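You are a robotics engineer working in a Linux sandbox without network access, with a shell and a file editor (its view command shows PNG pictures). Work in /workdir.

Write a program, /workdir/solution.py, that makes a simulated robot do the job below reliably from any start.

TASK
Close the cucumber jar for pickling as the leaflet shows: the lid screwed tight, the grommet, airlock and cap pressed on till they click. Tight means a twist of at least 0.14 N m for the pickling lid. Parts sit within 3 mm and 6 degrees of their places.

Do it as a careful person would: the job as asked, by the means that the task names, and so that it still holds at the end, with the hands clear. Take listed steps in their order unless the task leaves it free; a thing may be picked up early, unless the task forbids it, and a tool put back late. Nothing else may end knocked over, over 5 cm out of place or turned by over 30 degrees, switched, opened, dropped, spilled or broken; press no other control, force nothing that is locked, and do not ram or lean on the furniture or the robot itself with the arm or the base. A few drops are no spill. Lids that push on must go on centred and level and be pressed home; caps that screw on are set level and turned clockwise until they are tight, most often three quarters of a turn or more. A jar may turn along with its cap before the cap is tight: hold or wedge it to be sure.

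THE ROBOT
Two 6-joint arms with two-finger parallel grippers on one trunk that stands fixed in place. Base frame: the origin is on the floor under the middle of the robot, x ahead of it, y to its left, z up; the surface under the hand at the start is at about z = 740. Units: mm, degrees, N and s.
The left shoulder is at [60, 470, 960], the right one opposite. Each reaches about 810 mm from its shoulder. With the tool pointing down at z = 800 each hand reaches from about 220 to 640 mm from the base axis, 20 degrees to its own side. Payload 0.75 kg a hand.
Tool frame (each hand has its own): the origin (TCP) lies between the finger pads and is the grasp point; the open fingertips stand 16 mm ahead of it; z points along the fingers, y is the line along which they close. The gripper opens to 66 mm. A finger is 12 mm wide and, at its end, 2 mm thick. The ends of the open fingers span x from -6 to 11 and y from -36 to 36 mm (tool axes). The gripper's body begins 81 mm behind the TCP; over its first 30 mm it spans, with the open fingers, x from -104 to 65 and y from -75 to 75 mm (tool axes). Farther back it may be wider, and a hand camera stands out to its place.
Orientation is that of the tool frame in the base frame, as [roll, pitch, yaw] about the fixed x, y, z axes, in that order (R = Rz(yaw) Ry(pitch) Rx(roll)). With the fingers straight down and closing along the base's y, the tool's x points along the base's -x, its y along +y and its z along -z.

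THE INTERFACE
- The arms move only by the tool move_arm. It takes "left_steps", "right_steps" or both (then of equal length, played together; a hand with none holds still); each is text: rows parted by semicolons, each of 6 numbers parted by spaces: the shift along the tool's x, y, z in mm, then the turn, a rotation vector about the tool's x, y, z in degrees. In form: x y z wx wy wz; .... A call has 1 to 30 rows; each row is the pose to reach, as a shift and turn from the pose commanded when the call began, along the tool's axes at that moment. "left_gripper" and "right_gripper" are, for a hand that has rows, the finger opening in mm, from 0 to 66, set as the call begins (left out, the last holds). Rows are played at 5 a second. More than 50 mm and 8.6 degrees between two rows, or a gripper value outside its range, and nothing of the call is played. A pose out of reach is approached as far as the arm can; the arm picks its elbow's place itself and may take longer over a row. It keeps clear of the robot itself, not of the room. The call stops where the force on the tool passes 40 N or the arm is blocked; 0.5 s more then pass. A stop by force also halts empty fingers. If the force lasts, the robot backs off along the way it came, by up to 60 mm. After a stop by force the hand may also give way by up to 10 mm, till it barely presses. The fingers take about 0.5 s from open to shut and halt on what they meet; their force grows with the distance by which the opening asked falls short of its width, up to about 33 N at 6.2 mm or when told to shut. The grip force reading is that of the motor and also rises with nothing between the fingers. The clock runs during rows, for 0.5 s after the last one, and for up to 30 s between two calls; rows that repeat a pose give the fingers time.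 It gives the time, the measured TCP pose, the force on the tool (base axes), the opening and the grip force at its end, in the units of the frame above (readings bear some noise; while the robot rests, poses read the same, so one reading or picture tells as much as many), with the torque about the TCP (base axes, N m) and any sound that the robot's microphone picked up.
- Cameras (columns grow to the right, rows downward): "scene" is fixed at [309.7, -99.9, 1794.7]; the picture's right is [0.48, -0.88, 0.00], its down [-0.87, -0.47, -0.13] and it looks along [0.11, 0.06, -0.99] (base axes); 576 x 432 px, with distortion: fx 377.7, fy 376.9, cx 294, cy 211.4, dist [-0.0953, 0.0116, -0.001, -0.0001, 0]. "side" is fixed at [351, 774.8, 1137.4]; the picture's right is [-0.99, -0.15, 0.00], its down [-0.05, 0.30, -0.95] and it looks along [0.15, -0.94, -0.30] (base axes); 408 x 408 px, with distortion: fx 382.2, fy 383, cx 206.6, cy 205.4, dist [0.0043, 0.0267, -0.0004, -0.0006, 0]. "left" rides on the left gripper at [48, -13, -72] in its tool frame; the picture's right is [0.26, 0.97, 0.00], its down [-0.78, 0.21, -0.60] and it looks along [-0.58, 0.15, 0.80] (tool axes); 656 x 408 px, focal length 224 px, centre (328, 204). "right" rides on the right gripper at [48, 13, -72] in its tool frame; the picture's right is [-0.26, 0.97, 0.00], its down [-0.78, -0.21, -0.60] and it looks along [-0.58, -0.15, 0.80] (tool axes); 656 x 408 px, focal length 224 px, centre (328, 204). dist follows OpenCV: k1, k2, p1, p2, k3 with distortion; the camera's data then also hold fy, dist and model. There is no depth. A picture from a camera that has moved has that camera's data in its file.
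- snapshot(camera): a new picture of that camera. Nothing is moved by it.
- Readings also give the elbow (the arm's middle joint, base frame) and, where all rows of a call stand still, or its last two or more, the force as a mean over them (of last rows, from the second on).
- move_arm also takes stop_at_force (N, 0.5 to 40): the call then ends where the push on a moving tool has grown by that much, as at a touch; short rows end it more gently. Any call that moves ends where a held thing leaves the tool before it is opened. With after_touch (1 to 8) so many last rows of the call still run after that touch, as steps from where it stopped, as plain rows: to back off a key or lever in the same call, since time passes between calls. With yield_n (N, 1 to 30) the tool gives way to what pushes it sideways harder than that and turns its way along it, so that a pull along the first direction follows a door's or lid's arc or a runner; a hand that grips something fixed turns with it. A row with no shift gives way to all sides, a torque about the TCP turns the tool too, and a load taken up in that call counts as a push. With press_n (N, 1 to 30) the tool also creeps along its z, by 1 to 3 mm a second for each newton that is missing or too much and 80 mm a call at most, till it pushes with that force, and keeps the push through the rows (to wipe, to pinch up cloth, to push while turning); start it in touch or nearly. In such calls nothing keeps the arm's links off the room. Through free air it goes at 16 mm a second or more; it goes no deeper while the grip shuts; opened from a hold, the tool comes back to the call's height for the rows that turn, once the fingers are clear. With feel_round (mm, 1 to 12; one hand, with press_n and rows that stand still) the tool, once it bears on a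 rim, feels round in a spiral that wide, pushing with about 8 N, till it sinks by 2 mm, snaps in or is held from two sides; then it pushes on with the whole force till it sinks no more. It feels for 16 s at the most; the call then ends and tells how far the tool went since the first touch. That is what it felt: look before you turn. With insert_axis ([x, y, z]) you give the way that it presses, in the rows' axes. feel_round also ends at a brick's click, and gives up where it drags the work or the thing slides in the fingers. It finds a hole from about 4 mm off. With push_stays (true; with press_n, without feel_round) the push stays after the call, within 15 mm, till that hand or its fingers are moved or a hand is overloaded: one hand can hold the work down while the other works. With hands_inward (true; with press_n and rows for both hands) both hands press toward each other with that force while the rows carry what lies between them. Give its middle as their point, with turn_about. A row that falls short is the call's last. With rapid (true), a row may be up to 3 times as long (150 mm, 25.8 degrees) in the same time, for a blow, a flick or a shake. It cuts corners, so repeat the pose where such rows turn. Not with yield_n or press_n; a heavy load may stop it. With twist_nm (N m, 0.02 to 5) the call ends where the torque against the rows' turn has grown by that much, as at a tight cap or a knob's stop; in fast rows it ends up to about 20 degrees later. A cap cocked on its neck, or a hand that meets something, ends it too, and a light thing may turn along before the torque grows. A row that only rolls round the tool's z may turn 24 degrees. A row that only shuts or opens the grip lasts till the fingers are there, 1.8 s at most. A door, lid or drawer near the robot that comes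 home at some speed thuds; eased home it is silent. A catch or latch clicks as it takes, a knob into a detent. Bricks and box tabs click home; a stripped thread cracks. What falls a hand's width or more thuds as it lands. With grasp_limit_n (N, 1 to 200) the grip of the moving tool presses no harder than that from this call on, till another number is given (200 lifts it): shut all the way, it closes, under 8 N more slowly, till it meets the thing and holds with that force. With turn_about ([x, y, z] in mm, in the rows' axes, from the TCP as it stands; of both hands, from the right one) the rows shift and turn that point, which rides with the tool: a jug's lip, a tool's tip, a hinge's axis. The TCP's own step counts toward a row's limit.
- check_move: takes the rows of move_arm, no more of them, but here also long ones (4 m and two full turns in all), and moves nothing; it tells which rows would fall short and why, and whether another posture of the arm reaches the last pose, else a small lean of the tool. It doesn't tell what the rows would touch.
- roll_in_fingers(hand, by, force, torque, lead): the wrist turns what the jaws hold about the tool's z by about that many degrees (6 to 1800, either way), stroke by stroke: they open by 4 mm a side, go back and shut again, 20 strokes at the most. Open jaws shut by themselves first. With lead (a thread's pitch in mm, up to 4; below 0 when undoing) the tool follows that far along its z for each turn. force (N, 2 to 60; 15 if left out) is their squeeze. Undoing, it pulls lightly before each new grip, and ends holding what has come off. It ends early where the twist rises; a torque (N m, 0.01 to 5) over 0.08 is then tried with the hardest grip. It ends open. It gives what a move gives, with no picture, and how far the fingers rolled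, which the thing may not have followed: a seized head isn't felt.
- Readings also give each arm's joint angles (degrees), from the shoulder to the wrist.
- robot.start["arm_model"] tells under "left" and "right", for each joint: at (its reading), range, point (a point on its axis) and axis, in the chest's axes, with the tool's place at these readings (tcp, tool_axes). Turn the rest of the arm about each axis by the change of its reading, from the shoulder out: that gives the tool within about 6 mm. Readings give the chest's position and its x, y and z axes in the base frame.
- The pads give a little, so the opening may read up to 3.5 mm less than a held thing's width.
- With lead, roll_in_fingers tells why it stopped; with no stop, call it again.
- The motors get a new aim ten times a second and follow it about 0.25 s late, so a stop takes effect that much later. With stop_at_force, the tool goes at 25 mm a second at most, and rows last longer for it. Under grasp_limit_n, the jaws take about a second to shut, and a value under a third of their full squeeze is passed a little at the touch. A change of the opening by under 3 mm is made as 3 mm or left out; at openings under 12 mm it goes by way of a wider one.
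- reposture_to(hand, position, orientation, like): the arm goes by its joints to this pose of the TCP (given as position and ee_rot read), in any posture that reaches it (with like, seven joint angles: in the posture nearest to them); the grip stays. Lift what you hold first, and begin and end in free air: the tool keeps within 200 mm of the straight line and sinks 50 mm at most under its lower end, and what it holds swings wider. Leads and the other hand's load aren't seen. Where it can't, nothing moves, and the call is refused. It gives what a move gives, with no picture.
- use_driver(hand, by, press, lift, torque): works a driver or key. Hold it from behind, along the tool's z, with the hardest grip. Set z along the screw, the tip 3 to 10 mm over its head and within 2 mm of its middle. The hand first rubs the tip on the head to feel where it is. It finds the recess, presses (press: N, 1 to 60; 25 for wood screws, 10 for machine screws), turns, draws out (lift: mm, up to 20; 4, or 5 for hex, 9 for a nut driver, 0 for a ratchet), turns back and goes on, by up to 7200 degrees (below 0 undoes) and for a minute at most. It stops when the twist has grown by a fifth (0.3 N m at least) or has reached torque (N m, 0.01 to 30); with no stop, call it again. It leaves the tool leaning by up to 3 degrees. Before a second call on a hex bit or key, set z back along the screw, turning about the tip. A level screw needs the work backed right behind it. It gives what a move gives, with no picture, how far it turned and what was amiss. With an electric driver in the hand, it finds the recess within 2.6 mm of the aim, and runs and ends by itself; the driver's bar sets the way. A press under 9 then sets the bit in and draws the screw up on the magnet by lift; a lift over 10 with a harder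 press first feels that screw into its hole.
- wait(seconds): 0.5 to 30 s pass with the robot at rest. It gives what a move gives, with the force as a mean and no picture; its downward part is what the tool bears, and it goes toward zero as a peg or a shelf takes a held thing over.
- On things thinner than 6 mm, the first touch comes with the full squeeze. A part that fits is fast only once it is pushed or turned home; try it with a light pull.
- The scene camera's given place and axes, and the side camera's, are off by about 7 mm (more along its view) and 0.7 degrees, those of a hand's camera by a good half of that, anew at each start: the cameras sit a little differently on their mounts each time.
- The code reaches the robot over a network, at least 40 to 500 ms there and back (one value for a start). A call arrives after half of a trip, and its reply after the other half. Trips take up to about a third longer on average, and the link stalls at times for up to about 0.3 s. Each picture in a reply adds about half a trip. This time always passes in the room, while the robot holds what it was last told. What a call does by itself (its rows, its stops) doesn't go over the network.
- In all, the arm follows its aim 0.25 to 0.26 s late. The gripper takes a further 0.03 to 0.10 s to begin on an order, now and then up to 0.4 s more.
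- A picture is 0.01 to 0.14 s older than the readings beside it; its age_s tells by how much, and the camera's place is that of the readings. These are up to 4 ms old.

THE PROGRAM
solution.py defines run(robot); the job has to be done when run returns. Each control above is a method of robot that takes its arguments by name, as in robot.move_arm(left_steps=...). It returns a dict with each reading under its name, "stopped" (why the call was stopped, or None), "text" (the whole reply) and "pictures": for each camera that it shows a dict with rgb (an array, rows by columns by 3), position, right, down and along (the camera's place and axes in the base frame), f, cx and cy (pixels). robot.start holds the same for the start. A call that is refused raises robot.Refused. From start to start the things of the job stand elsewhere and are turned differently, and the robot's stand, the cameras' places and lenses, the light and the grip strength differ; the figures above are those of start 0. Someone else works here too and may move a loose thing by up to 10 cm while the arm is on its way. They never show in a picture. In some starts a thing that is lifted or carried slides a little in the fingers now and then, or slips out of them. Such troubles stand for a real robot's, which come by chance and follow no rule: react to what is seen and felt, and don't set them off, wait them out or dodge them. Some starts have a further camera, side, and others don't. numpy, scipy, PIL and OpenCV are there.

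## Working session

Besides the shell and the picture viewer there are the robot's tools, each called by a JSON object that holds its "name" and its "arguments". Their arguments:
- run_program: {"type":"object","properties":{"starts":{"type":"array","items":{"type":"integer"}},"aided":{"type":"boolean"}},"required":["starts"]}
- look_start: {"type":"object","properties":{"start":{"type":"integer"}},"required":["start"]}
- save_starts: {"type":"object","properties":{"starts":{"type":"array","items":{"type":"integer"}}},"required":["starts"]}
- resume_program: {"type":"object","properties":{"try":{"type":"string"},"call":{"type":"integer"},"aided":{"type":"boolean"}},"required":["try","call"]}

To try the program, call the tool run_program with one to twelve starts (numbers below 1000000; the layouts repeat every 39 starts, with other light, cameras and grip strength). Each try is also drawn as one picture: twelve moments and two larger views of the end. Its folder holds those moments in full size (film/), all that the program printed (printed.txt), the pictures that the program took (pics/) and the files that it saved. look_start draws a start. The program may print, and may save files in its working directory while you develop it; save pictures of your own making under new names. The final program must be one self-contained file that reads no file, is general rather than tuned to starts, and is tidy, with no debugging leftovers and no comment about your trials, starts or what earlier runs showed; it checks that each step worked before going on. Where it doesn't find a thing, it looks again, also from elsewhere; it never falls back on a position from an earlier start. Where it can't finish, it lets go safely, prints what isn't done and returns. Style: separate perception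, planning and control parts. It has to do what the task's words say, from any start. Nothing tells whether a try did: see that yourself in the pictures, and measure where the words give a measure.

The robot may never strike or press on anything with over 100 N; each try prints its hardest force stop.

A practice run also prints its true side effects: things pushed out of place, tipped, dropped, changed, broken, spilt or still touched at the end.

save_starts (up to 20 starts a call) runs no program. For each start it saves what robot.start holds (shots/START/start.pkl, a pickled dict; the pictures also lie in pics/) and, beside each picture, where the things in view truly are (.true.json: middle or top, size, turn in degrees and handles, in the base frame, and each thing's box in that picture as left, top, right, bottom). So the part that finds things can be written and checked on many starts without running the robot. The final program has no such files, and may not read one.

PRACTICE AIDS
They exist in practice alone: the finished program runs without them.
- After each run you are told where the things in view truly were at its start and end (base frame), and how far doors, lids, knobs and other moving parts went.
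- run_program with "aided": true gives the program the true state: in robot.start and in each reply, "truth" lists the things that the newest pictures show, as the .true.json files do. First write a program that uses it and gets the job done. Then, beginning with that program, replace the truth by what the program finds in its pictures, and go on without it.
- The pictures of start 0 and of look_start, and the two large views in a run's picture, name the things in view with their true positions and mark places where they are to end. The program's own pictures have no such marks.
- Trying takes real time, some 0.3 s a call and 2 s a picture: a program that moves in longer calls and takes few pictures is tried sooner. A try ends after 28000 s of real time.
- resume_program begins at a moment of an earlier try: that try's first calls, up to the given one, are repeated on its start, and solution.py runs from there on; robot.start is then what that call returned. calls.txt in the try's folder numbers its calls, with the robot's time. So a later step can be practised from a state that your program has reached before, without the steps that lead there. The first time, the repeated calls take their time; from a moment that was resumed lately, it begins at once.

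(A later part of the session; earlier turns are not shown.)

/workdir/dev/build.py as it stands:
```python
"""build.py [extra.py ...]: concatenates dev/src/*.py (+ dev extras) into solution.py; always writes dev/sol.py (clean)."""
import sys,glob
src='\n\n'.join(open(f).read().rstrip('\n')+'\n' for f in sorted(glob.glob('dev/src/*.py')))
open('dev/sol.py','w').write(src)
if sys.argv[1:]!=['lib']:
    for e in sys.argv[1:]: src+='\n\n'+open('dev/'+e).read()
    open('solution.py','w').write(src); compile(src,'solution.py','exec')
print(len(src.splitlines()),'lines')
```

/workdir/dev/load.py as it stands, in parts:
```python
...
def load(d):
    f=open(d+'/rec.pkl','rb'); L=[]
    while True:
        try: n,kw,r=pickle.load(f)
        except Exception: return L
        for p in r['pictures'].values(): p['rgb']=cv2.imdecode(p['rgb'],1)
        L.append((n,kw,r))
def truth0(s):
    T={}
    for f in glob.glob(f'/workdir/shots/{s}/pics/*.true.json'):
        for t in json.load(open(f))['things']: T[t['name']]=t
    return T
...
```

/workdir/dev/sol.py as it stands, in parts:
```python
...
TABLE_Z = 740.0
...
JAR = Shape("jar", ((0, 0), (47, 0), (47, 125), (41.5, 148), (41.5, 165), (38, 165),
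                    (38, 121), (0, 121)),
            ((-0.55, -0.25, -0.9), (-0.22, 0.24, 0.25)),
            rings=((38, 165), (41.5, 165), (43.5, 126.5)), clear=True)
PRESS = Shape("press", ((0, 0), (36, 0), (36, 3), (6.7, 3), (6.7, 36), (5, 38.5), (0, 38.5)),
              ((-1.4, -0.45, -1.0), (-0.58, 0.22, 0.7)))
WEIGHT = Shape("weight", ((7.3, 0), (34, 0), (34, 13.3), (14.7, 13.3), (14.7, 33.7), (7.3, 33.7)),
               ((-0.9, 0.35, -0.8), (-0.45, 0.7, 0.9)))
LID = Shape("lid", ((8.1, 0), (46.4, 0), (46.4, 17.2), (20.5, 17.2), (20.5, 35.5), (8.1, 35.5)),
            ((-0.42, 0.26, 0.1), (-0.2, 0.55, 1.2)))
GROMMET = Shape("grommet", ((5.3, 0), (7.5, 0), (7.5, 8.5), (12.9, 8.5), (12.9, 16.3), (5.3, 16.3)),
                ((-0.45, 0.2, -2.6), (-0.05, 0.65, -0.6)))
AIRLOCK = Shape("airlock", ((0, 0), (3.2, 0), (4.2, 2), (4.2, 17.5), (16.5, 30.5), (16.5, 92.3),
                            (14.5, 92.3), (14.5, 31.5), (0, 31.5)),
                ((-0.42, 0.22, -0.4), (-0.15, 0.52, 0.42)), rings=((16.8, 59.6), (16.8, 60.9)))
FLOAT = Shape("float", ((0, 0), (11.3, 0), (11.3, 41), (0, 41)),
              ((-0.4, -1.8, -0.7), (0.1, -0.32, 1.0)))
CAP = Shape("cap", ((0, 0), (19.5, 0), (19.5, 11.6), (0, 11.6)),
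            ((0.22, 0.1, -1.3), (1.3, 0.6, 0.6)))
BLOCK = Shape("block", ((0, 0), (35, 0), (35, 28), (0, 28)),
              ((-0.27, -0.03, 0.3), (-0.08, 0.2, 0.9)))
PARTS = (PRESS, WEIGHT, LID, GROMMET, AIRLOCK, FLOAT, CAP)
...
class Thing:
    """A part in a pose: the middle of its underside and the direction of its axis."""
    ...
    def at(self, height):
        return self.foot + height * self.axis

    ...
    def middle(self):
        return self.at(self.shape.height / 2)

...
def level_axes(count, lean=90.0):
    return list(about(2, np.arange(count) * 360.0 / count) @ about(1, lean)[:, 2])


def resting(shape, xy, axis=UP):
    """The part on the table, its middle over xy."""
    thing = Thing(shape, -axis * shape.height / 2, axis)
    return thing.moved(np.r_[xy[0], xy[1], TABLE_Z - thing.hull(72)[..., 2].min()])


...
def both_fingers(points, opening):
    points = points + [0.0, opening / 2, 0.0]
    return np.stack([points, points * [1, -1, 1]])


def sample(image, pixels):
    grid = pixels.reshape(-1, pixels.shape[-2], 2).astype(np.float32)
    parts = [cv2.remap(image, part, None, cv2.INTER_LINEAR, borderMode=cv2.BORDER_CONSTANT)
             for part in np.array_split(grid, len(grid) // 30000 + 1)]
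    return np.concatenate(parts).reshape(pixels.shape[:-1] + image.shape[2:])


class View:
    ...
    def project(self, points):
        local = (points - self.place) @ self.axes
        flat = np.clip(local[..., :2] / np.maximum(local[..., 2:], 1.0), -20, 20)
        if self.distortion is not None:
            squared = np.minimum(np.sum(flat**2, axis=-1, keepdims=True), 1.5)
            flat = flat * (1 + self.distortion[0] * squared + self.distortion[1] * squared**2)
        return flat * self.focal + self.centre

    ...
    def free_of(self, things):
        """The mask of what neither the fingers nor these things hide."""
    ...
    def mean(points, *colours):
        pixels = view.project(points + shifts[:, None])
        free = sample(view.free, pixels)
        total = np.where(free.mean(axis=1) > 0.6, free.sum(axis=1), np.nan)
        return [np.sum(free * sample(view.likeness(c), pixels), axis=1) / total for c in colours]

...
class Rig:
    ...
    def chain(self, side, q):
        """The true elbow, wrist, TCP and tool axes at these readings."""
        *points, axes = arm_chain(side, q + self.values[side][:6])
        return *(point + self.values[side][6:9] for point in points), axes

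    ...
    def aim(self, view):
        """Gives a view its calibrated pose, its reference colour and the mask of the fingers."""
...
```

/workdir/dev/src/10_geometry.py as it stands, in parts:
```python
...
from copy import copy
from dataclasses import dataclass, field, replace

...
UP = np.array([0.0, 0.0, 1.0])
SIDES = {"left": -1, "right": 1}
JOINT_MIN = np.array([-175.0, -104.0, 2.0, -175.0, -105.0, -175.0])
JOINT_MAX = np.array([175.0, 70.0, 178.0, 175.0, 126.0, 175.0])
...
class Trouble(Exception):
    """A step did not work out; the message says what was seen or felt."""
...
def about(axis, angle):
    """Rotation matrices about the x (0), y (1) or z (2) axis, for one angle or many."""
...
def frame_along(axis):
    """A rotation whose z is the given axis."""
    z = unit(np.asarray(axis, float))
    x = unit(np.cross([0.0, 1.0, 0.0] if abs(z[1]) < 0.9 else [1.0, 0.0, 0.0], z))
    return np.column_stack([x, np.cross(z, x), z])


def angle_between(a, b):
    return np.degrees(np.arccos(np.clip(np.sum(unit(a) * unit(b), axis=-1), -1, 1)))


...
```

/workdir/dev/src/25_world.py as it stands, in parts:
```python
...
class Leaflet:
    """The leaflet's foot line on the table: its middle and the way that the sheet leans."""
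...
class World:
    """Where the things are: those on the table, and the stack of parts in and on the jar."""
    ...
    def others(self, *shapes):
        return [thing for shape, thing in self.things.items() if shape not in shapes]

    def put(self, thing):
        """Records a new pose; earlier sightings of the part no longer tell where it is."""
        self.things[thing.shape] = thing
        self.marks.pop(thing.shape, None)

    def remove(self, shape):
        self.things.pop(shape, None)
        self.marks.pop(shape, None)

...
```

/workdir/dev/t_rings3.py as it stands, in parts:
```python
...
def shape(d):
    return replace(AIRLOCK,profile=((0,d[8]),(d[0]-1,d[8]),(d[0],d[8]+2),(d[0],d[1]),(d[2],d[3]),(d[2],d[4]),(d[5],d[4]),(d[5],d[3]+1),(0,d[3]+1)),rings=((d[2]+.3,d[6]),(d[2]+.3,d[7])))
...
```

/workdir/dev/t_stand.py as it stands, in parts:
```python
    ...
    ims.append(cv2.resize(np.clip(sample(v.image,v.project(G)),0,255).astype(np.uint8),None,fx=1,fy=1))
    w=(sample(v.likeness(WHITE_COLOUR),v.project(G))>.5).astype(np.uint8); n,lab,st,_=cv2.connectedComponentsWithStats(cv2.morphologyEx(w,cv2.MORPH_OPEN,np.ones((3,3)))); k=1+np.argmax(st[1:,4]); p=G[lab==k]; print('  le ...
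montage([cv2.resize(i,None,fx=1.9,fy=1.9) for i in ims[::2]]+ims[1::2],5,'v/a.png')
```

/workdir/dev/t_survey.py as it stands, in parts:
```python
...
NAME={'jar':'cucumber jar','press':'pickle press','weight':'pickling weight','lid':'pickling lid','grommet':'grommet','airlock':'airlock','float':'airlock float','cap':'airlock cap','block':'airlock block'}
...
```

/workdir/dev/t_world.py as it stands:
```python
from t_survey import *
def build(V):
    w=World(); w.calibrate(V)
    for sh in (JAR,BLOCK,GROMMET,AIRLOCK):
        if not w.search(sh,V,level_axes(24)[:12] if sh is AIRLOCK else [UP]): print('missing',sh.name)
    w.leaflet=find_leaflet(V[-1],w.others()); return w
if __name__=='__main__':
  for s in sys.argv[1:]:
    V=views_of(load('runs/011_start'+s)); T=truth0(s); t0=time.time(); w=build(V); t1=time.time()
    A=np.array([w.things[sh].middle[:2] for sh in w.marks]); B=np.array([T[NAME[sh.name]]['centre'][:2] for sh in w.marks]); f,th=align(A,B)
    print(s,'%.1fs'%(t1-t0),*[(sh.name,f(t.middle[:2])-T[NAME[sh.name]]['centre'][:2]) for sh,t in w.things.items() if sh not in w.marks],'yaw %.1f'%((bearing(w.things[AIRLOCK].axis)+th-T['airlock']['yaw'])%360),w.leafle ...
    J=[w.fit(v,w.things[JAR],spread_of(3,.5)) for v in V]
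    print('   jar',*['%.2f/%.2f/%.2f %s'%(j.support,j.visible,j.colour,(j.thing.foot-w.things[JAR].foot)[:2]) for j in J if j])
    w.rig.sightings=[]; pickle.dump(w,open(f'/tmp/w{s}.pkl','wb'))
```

```bash
cd /workdir
cat > dev/src/30_planning.py <<'E'
# =============================================================================================
# Planning: grasps, clearances and routes
# =============================================================================================

@dataclass(frozen=True)
class Grip:
    """Where a part is taken: the radius and middle height of that zone, and how hard."""
    radius: float
    height: float
    floor: float               # the fingertips stay above this height of the part
    force: float
    margin: float              # gap between each open finger and the part

    @property
    def opening(self):
        return 2 * (self.radius + self.margin)


GRIPS = {PRESS: Grip(6.7, 28, 17, 25, 6), WEIGHT: Grip(14.7, 26, 16, 30, 4),
         LID: Grip(20.5, 28, 20, 30, 7), GROMMET: Grip(12.9, 13.5, 9.8, 15, 6),
         AIRLOCK: Grip(16.5, 70, 50, 25, 8), FLOAT: Grip(11.3, 35, 30, 10, 4),
         CAP: Grip(19.5, 8, 3, 10, 6)}
FINGERTIP_X, FINGERTIP_Z = 2.5, 18.0
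HOVER = 55.0
CLEARANCE = 6.0
TILTS = np.r_[np.arange(-48.0, 49, 6), np.arange(54.0, 127, 9), np.arange(-126.0, -53, 9)]
HEADINGS = np.arange(0.0, 360, 10)

# Balls (x, y, z, radius) that cover a finger, y outward from its pad, and the rest of the hand.
FINGER_BALLS = np.array([[0, 1.5, 16, 2], [6, 1.5, 16, 2], [-3, 3.5, 4, 4], [8, 3.5, 4, 4],
                         [-6, 6.5, -9, 6.5], [8, 6.5, -9, 6.5], [-8, 12, -25, 11], [10, 12, -25, 11],
                         [0, 18, -45, 22], [0, 22, -68, 24]], float)
HAND_BALLS = np.array([[0, -52, -100, 27], [0, -18, -100, 27], [0, 18, -100, 27], [0, 52, -100, 27],
                       [0, 0, -140, 42], [0, 0, -195, 42], [54, 0, -82, 28], [40, 0, -115, 25],
                       [-48, 0, -128, 30], [-78, -10, -128, 32], [-78, 10, -128, 32]], float)
STAND_FRONT, STAND_TOP, ARM_BASE_RADIUS, ARM_BASE_TOP = 178.0, 838.0, 75.0, 1010.0
LEAFLET_HEIGHT, LEAFLET_DEPTH, LEAFLET_LEAN = 268.0, 200.0, np.radians(28.0)
FIELD_MARGIN = 80


@cache
def nearness_field(shape):
    """FIELD_MARGIN less the distance from the part, over radius and height in half mm."""
    size = 2 * (np.array([shape.height + 2 * FIELD_MARGIN, shape.radius + FIELD_MARGIN])).astype(int)
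    outside = np.ones(size, np.uint8)
    cv2.fillPoly(outside, [np.round(2 * (np.array(shape.profile) + [0, FIELD_MARGIN])).astype(np.int32)], 0)
    return np.maximum(FIELD_MARGIN - cv2.distanceTransform(outside, cv2.DIST_L2, 5) / 2, 0)


def distance_to(thing, points):
    offset = points - thing.foot
    height = offset @ thing.axis
    radius = np.sqrt(np.maximum(np.sum(offset**2, axis=-1) - height**2, 0))
    cells = 2 * np.stack([radius, height + FIELD_MARGIN], axis=-1)
    return FIELD_MARGIN - sample(nearness_field(thing.shape), cells)


def held_pose(shape, tilt):
    """The part in the tool frame when the fingers lean by tilt against its axis."""
    grip = GRIPS[shape]
    sine, cosine = np.sin(np.radians(tilt)), np.cos(np.radians(tilt))
    room = grip.height - grip.floor - 5 * abs(sine)
    depth = np.clip(room / max(cosine, 0.01), 2.5, 10) if abs(tilt) < 50 else min(grip.radius, 9)
    axis = np.array([-sine, 0.0, -cosine])
    return Thing(shape, np.array([FINGERTIP_X, 0, FINGERTIP_Z - depth]) - grip.height * axis, axis)


@dataclass(frozen=True)
class Stance:
    """A way to have a part between the fingers: the arm, the part in the tool frame, the heading."""
    side: str
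    held: Thing
    heading: float
    cost: float = 0.0

    def tool(self, thing):
        axes = frame_along(thing.axis) @ about(2, self.heading) @ frame_along(self.held.axis).T
        return thing.foot - axes @ self.held.foot, axes


def awkwardness(q):
    """A cost of postures that grows near the limits, the stretched arm and the straight wrist."""
    allowed = np.all((q > JOINT_MIN + 6) & (q < JOINT_MAX - 6), axis=-1) & (q[..., 2] > 24) & (q[..., 4] > 13)
    cost = ((q[..., 3] / 70)**2 + (q[..., 5] / 110)**2 + (np.maximum(50 - q[..., 2], 0) / 20)**2
            + (np.maximum(35 - q[..., 4], 0) / 18)**2)
    return np.where(allowed, cost, np.inf)


class Planner:
    """Finds stances, ways to bring a part to the jar, routes and places to look from."""

    def __init__(self, world):
        self.world, self.rig = world, world.rig

    def clearance(self, side, q, opening, load=None, close=(), things=None):
        """The least gap between arm, hand or load and the room at each set of joint angles.

        The fingers may come nearer to the table and to the shapes in close than to the rest.
        """
        elbow, wrist, tcp, axes = self.rig.chain(side, q)
        fingers = both_fingers(FINGER_BALLS[:, :3], opening).reshape(-1, 3)
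        carried = load.hull(10).reshape(-1, 3) if load else np.zeros((0, 3))
        local = np.vstack([fingers, HAND_BALLS[:, :3], carried])
        forearm = [wrist + share * (elbow - wrist) for share in (0.2, 0.4, 0.7)]
        points = np.concatenate([tcp[:, None] + local @ np.swapaxes(axes, 1, 2), np.stack(forearm, 1)], 1)
        radii = np.r_[FINGER_BALLS[:, 3], FINGER_BALLS[:, 3], HAND_BALLS[:, 3], np.zeros(len(carried)), [38] * 3]
        grace = 5.5 * (np.arange(len(radii)) < len(fingers))
        x, y, z = np.moveaxis(points, -1, 0)
        gaps = [z - TABLE_Z + grace,
                np.hypot(np.maximum(x - STAND_FRONT, 0), np.maximum(z - STAND_TOP, 0)),
                np.maximum(np.hypot(x - 60, np.abs(y) - 470) - ARM_BASE_RADIUS, z - ARM_BASE_TOP),
                np.maximum.reduce([740 - x, 380 - np.abs(y), z - 960]), 860 - x]
        leaflet = self.world.leaflet
        if leaflet:
            depth, across, height = np.moveaxis(
                (points - leaflet.foot) @ np.column_stack([leaflet.away, np.cross(UP, leaflet.away), UP]), -1, 0)
            gaps.append(np.maximum.reduce([
                height * np.sin(LEAFLET_LEAN) - depth * np.cos(LEAFLET_LEAN), height - LEAFLET_HEIGHT,
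                np.abs(across) - leaflet.half_width, depth - LEAFLET_DEPTH]))
        for thing in self.world.others() if things is None else things:
            gaps.append(distance_to(thing, points) + grace * (thing.shape in close) - 12 * (thing.shape is BLOCK))
        return np.min(np.minimum.reduce(gaps) - radii, axis=1)

    def joints(self, stance, thing, rise=0.0):
        tcp, axes = stance.tool(thing)
        return self.rig.joints(stance.side, tcp + np.multiply.outer(rise, UP), axes)

    def heading_costs(self, side, held, thing, opening, rise, headings=HEADINGS):
        """For each heading, the cost of coming straight down on the thing from rise above it."""
        stance = Stance(side, held, headings)
        levels = [self.joints(stance, thing, share * rise) for share in (0, 0.25, 0.6, 1)]
        costs = np.max([awkwardness(q) for q in levels], axis=0)
        costs[np.any(np.abs(levels[0] - levels[-1]) > 40, axis=1)] = np.inf
        open_ = np.isfinite(costs)
        if open_.any():
            things = self.world.others(thing.shape) + [thing]
            close = [thing.shape] + self.world.stack * (thing.foot[2] > TABLE_Z + 100)
            gaps = self.clearance(side, np.vstack([q[open_] for q in levels]), opening, None, close, things)
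            gaps = gaps.reshape(len(levels), -1).min(axis=0)
            costs[open_] += np.where(gaps > CLEARANCE, 4 / np.maximum(gaps - 4, 1), np.inf)
        return costs

    def stance(self, side, held, thing, rise=HOVER, opening=None):
        """The best heading for a part that is, or is to be, held in this way."""
        opening = GRIPS[thing.shape].opening if opening is None else opening
        costs = self.heading_costs(side, held, thing, opening, rise)
        return Stance(side, held, HEADINGS[np.argmin(costs)], costs.min())

    def stances(self, thing, rise=HOVER):
        """The best stance for each arm and tilt; its cost is infinite where there is none."""
        lean = angle_between(thing.axis, UP)
        stances = []
        for side in SIDES:
            for tilt in TILTS:
                held = held_pose(thing.shape, tilt)
                if abs(abs(tilt) - lean) > (95 if thing.shape is AIRLOCK else 50):
                    stances.append(Stance(side, held, 0.0, np.inf))
                else:
                    stance = self.stance(side, held, thing, rise)
                    stances.append(replace(stance, cost=stance.cost + ((abs(tilt) - lean) / 30)**2))
        return stances

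    def free_spots(self, shape, count):
        """Places on the table, spread out and clear of everything, where a part can be set down."""
        grid = np.stack(np.meshgrid(np.arange(330.0, 580, 20), np.arange(-300.0, 301, 20)), -1).reshape(-1, 2)
        room = np.min([np.linalg.norm(grid - thing.middle[:2], axis=1)
                       - (70 if thing.shape in (JAR, BLOCK, AIRLOCK) else thing.shape.radius + 10)
                       for thing in self.world.others(shape)], axis=0)
        if self.world.leaflet:
            room = np.minimum(room, (self.world.leaflet.foot[:2] - grid) @ self.world.leaflet.away[:2] - 10)
        room -= max(shape.radius, shape.height / 2)
        merit = np.where(room > 8, np.minimum(room, 40) - 0.15 * np.linalg.norm(grid - [330, 0], axis=1), -np.inf)
        spots = []
        while len(spots) < count and np.isfinite(merit.max()):
            spots.append(grid[np.argmax(merit)])
            merit[np.linalg.norm(grid - spots[-1], axis=1) < 55] = -np.inf
        return spots

    def first_leg(self, thing, goal, rise):
        """The grasp to take a part with and where to bring it: the goal, or a rest on the way."""
        def costs(stances):
            return np.array([stance.cost for stance in stances])

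        picks, finish = self.stances(thing), costs(self.stances(goal, rise))
        direct = costs(picks) + finish
        if direct.min() < RELAY_COST + 2 * finish.min():
            return picks[np.argmin(direct)], goal
        axes = [] if thing.shape is AIRLOCK else [UP]
        spots = 8
        if thing.shape is AIRLOCK or thing.axis[2] < -0.5:
            axes, spots = axes + level_axes(6, lying_lean(thing.shape)), 4
        rests = [resting(thing.shape, spot, axis) for spot in self.free_spots(thing.shape, spots) for axis in axes]
        table = np.array([finish] + [costs(self.stances(rest)) for rest in rests])
        onward = np.r_[0.0, np.full(len(rests), np.inf)]
        for _ in range(2):
            best = np.min(table + onward[:, None], axis=0)
            onward[1:] = RELAY_COST + np.min(table[1:] + best, axis=1)
        total = costs(picks) + table + onward[:, None]
        if not np.isfinite(total.min()):
            raise Trouble(f"no grasp brings the {thing.shape.name} to the jar")
        rest, pick = np.unravel_index(np.argmin(total), total.shape)
        return picks[pick], ([goal] + rests)[rest]

    def route(self, side, start, end, opening, load=None):
        """Joint angles to pass through on a clear way from start to end."""
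        def raised(q):
            vias = [q]
            for lift in (9, 20, 34):
                for fold in (0, lift, 2 * lift):
                    vias.append(q + [0, -lift, fold, 0, 0, 0])
                    vias[-1][4] = np.clip(q[4] + (lift - fold) * np.cos(np.radians(q[3])), 15, 118)
            return [via for via in vias if via is q or np.isfinite(awkwardness(via))]

        ends = self.clearance(side, np.array([start, end]), opening, load)
        paths = [[a, b] for a in raised(start) for b in raised(end)]
        paths.sort(key=lambda path: np.abs(np.diff([start, *path, end], axis=0)).max(axis=1).sum())
        best, best_gap = None, -4.0
        for path in paths:
            corners = [start, *path, end]
            q = np.vstack([np.linspace(a, b, int(np.abs(b - a).max() / 2) + 2) for a, b in zip(corners, corners[1:])])
            tcp = self.rig.tool(side, q)[0]
            wanted = np.minimum.reduce([np.full(len(q), 24.0)] + [
                gap - 2 + 0.15 * np.linalg.norm(tcp - tcp[i], axis=1) for gap, i in zip(ends, (0, -1))])
            gaps = self.clearance(side, q, opening, load)
            spare = np.min(gaps - wanted)
            if spare >= 0:
                return corners[1:]
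            if spare > best_gap - 8 and gaps.min() > min(ends.min() - 1, 3) and (best is None or spare > best_gap):
                best, best_gap = corners[1:], spare
        if best is None:
            raise Trouble("there is no clear way for the arm")
        return best

    def outlook(self, side, q, target, view, opening, load=None):
        """Joint angles near q from which the hand's camera sees the target well.

        The view is any of that camera; it tells the lens and what the fingers and load hide.
        """
        tcp, axes = self.rig.tool(side, q)
        shifts = np.stack(np.meshgrid(*[np.arange(-150.0, 151, 25)] * 2, [0.0, 30, 70]), -1).reshape(-1, 3)
        view = copy(view)
        view.q, view.opening = q, opening
        free = self.rig.aim(view).free_of([load.carried(tcp, axes)] if load else [])
        free = cv2.erode(free, np.ones((9, 9)), borderValue=0)
        marks = target.points(target.shape.radius, target.shape.height * np.array([[0.75], [1]]), np.arange(0, 6.2, 0.4))
        seen = sample(free, view.project(marks.reshape(-1, 3) - shifts[:, None])).mean(axis=1)
        slant = angle_between(view.place + shifts - target.at(target.shape.height), UP)
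        options = self.rig.joints(side, tcp + shifts, axes)
        cost = (np.linalg.norm(shifts, axis=1) / 250 + 2 * np.maximum(0.8 - seen, 0) + np.maximum(slant - 35, 0) / 30
                + 0.05 * awkwardness(options) + (np.abs(options - q).max(axis=1) > 45))
        usable = np.isfinite(cost)
        if usable.any():
            here = self.clearance(side, q[None], opening, load)[0]
            cost[usable] += np.where(self.clearance(side, options[usable], opening, load) > min(here - 1, 18), 0, np.inf)
        cost[~usable] = np.inf
        return options[np.argmin(cost)] if np.isfinite(cost.min()) else q


RELAY_COST = 4.0


def lying_lean(shape):
    """The angle from upright at which a part comes to rest on its side."""
    hull = cv2.convexHull(np.float32(shape.profile), clockwise=False)[:, 0]
    runs = np.roll(hull, -1, axis=0) - hull
    outward, upward = runs[np.argmax(runs[:, 1])]
    return 90 - np.degrees(np.arctan2(outward, upward))
E
sed -i 's/^from dataclasses import dataclass, field, replace/from dataclasses import dataclass, field, replace\nfrom functools import cache/' dev/src/10_geometry.py
cat > dev/t_plan.py <<'E'
from t_survey import *
SEAT={PRESS:121,WEIGHT:124,LID:151,GROMMET:178,AIRLOCK:177,FLOAT:240,CAP:260}
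RISE={PRESS:65,WEIGHT:60,LID:35,GROMMET:35,AIRLOCK:45,FLOAT:50,CAP:35}
def world(s):
    T=truth0(s); w=World()
    for sh in (JAR,BLOCK)+PARTS:
        t=T.get(NAME[sh.name])
        if t: w.put(resting(sh,t['centre'],about(2,t['yaw']+90)[:,0] if sh is AIRLOCK else UP))
    t=T.get('pickling leaflet')
    if t: a=about(2,t['yaw']+90)[:,0]; w.leaflet=Leaflet(np.r_[t['centre'][:2],740]-98*a,a,214)
    return w
def tilt(st): return round(float(np.degrees(np.arctan2(-st.held.axis[0],-st.held.axis[2]))))
if __name__=='__main__':
  print({s.name:round(float(lying_lean(s))) for s in PARTS})
  for s in range(39):
    w=world(s); P=Planner(w); out=[]; t0=time.time()
    for sh in PARTS:
        goal=Thing(sh,w.things[JAR].at(SEAT[sh])); o=sh.name[:2]+':'
        try:
          while sh in w.things:
            st,to=P.first_leg(w.things[sh],goal,RISE[sh]); rise=RISE[sh] if to is goal else HOVER; e=P.stance(st.side,st.held,to,rise); o+='%s%d'%(st.side[0],tilt(st))
            q0=P.joints(st,w.things[sh],HOVER); w.remove(sh); P.route(st.side,q0,P.joints(e,to,rise),GRIPS[sh].opening,st.held); w.put(to)
            if to is goal: o+='(%.1f)'%e.cost; break
        except Trouble as e: o+='!'+str(e)[:12]
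        w.put(goal); w.stack.append(sh); out.append(o.ljust(17))
    print(s,'%.0fs'%(time.time()-t0),*out)
E
python3 dev/build.py lib; python3 dev/t_plan.py
```

```text
1165 lines
{'press': 131, 'weight': 133, 'lid': 145, 'grommet': 58, 'airlock': 90, 'float': 90, 'cap': 90}Traceback (most recent call last):
  File "/workdir/dev/t_plan.py", line 21, in <module>
    st,to=P.first_leg(w.things[sh],goal,RISE[sh]); rise=RISE[sh] if to is goal else HOVER; e=P.stance(st.side,st.held,to,rise); o+='%s%d'%(st.side[0],tilt(st))
          ~~~~~~~~~~~^^^^^^^^^^^^^^^^^^^^^^^^^^^^
  File "/workdir/dev/sol.py", line 994, in first_leg
    picks, finish = self.stances(thing), costs(self.stances(goal, rise))
                    ~~~~~~~~~~~~^^^^^^^
  File "/workdir/dev/sol.py", line 969, in stances
    stance = self.stance(side, held, thing, rise)
  File "/workdir/dev/sol.py", line 956, in stance
    costs = self.heading_costs(side, held, thing, opening, rise)
  File "/workdir/dev/sol.py", line 947, in heading_costs
    close = [thing.shape] + self.world.stack * (thing.foot[2] > TABLE_Z + 100)
                            ~~~~~~~~~~~~~~~~~^~~~~~~~~~~~~~~~~~~~~~~~~~~~~~~~~
TypeError: can't multiply sequence by non-int of type 'numpy.bool'
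```

```bash
cd /workdir; sed -i 's/close = \[thing.shape\] + self.world.stack \* (thing.foot\[2\] > TABLE_Z + 100)/close = [thing.shape] + (self.world.stack if thing.foot[2] > TABLE_Z + 100 else [])/' dev/src/30_planning.py; python3 dev/build.py lib; python3 dev/t_plan.py 2>&1 | sed 's/  */ /g'
```

```text
1165 lines
{'press': 131, 'weight': 133, 'lid': 145, 'grommet': 58, 'airlock': 90, 'float': 90, 'cap': 90}
0 5s pr:l6r0(0.5) we:l-6r-6(0.9) li:l12r-6(0.8) gr:r18(1.3) ai:r-63(1.2) fl:r-12(1.6) ca:r0(0.6) 
1 4s pr:r0(0.5) we:r6(1.0) li:l-6r-6(0.8) gr:r-12(1.2) ai:r42(0.8) fl:r-6(1.7) ca:r-6(0.6) 
2 4s pr:r12(1.3) we:l-6r18(0.9) li:r42(1.2) gr:r18(1.4) ai:l54(0.6) fl:r24(2.8) ca:r24(0.9) 
3 3s pr:l12(0.7) we:l12(1.1) li:l12(1.0) gr:r18(2.0) ai:r72(2.4) fl:l24(1.9) ca:l24(0.6) 
4 3s pr:r6(0.5) we:l24(1.0) li:l24(0.9) gr:r-6(1.3) ai:r42(0.7) fl:r-6(2.2) ca:r0(0.6) 
5 3s pr:r6(0.5) we:l6(1.2) li:l12(0.8) gr:r-6(1.6) ai:r54(1.9) fl:r12(1.7) ca:r6(0.6) 
6 4s pr:r0(0.5) we:l-6r24(1.0) li:r12(0.8) gr:r6(1.3) ai:r-81(1.9) fl:r12(1.7) ca:r-6(0.8) 
7 4s pr:r18(0.7) we:l-6r18(0.9) li:l36(0.9) gr:r18(1.4) ai:r-90(2.6) fl:r-30(3.3) ca:r24(0.9) 
8 6s pr:r0(0.5) we:r12(0.9) li:l-6r-6(0.8) gr:r-18(1.2) ai:r-99r42(0.8) fl:r6(1.8) ca:r-6(0.6) 
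9 6s pr:r0(0.5) we:l-6r0(1.0) li:l30(1.3) gr:r6(1.3) ai:r-99l54(0.9) fl:r18(1.6) ca:r-6(0.6) 
10 4s pr:l24r24(1.8) we:r24(1.5) li:l-6r24(1.3) gr:r24(2.3) ai:r90(3.1) fl:r36(2.0) ca:r36(0.7) 
11 4s pr:l0(0.5) we:l0(1.0) li:l18(0.8) gr:r-36(4.0) ai:r63(1.7) fl:l30(1.6) ca:r12l0(0.6) 
12 3s pr:l18(0.8) we:l18(1.0) li:r0(0.9) gr:r6(1.3) ai:r-81(2.1) fl:r12(1.8) ca:r12(0.6) 
13 4s pr:r6(0.5) we:l-6r6(1.0) li:r12(0.8) gr:r6(1.4) ai:r-63(1.8) fl:r18(1.7) ca:r12(0.8) 
14 3s pr:l0(0.5) we:l12(0.9) li:l0(0.9) gr:r6(1.5) ai:r-72(2.0) fl:r18(1.8) ca:r-18(2.3) 
15 3s pr:l12(0.8) we:l12(1.2) li:l12(1.1) gr:l12(1.9) ai:r54(1.9) fl:r6(1.9) ca:r0(0.9) 
16 3s pr:r0(0.5) we:l0(1.0) li:r6(0.9) gr:r12(1.3) ai:r42(0.7) fl:r6(1.8) ca:r0(0.6) 
17 3s pr:r0(0.5) we:r18(0.9) li:r6(0.9) gr:r6(1.3) ai:r63(2.2) fl:r6(1.8) ca:r-6(0.6) 
18 4s pr:l0r0(0.5) we:r18(0.9) li:r30(0.9) gr:r6(1.3) ai:r42(0.8) fl:r0(1.9) ca:r0(0.6) 
19 4s pr:r0(0.5) we:l-6r-6(0.9) li:r12(0.8) gr:r0(1.4) ai:r42(0.7) fl:r6(1.9) ca:r0(1.1) 
20 4s pr:r6(0.5) we:l-6r6(1.0) li:l36(1.0) gr:r0(1.7) ai:r54(1.8) fl:r12(2.1) ca:r12(0.6) 
21 6s pr:l6(0.5) we:l6(1.0) li:l12(0.8) gr:l24(1.5) ai:r-90l42(0.5) fl:l48(2.1) ca:l36(0.6) 
22 5s pr:l0r0(0.5) we:l-6r-6(0.9) li:r12(0.8) gr:r-6(1.3) ai:r81(2.6) fl:r6(1.8) ca:l36r-6(0.6) 
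23 3s pr:l6(0.5) we:l0(1.3) li:l6(0.9) gr:r-6(1.3) ai:r72(2.4) fl:r6(1.8) ca:r-12(1.4) 
24 3s pr:r24(1.3) we:l24(1.1) li:r24(0.8) gr:r6(1.3) ai:r42(0.8) fl:r6(1.8) ca:r0(0.6) 
25 4s pr:l18(0.8) we:l18(1.0) li:l18(0.9) gr:r36(3.3) ai:r90r54(0.6) fl:r48(2.5) ca:r-48(2.9) 
26 7s pr:l0(0.5) we:l-6(0.9) li:l0(0.9) gr:r6l-6(1.3) ai:r-81l42(0.6) fl:r0l-6(1.7) ca:l18(0.6) 
27 4s pr:r0(0.5) we:l-6r-6(0.9) li:l42(1.0) gr:r12(1.3) ai:r54(2.1) fl:r-18(1.6) ca:r0(0.6) 
28 3s pr:l0(0.5) we:l6(1.0) li:l-6(0.8) gr:r24(2.1) ai:r42(0.5) fl:r36(1.9) ca:l12(0.6) 
29 4s pr:l6r6(0.6) we:r24(1.0) li:l30(1.7) gr:r6(1.6) ai:!no grasp bri fl:r18(1.9) ca:r18(0.6) 
30 4s pr:r12(0.6) we:l-24(5.5) li:l30(1.0) gr:r-6(1.3) ai:!no grasp bri fl:r-6(1.7) ca:r0(0.6) 
31 4s pr:r0(0.5) we:l18(1.9) li:r-6(0.8) gr:r0(1.4) ai:r-63(1.4) fl:r-6(1.7) ca:r0(0.6) 
32 3s pr:r12(0.7) we:r12(1.0) li:l-30(3.0) gr:r12(1.6) ai:r-54(1.8) fl:r24(1.8) ca:r24(0.6) 
33 4s pr:r-6(0.5) we:l-6r0(1.0) li:r36(1.3) gr:r6(1.3) ai:r-90(2.1) fl:r6(1.8) ca:r0(0.6) 
34 4s pr:r12(0.5) we:l6r-6(0.9) li:r18(0.8) gr:r0(1.4) ai:r54(2.0) fl:r-6(1.9) ca:r0(0.6) 
35 5s pr:l0r6(0.5) we:l-6r6(1.0) li:r30(0.8) gr:r6(1.3) ai:r-72(2.0) fl:r12(2.1) ca:!no grasp bri 
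36 3s pr:r0(0.5) we:l24(1.5) li:l24(1.4) gr:r-6(1.3) ai:r42(0.7) fl:r24(1.6) ca:r6(0.6) 
37 7s pr:r6(0.5) we:l-6r6(1.0) li:l18r6(0.9) gr:r6(1.3) ai:r-108r42(0.5) fl:r18(1.6) ca:!no grasp bri 
38 4s pr:r0(0.5) we:l12r-6(0.9) li:r12(0.8) gr:r-6(1.3) ai:r-81(1.8) fl:r-6(1.7) ca:r-6(0.6) 
```

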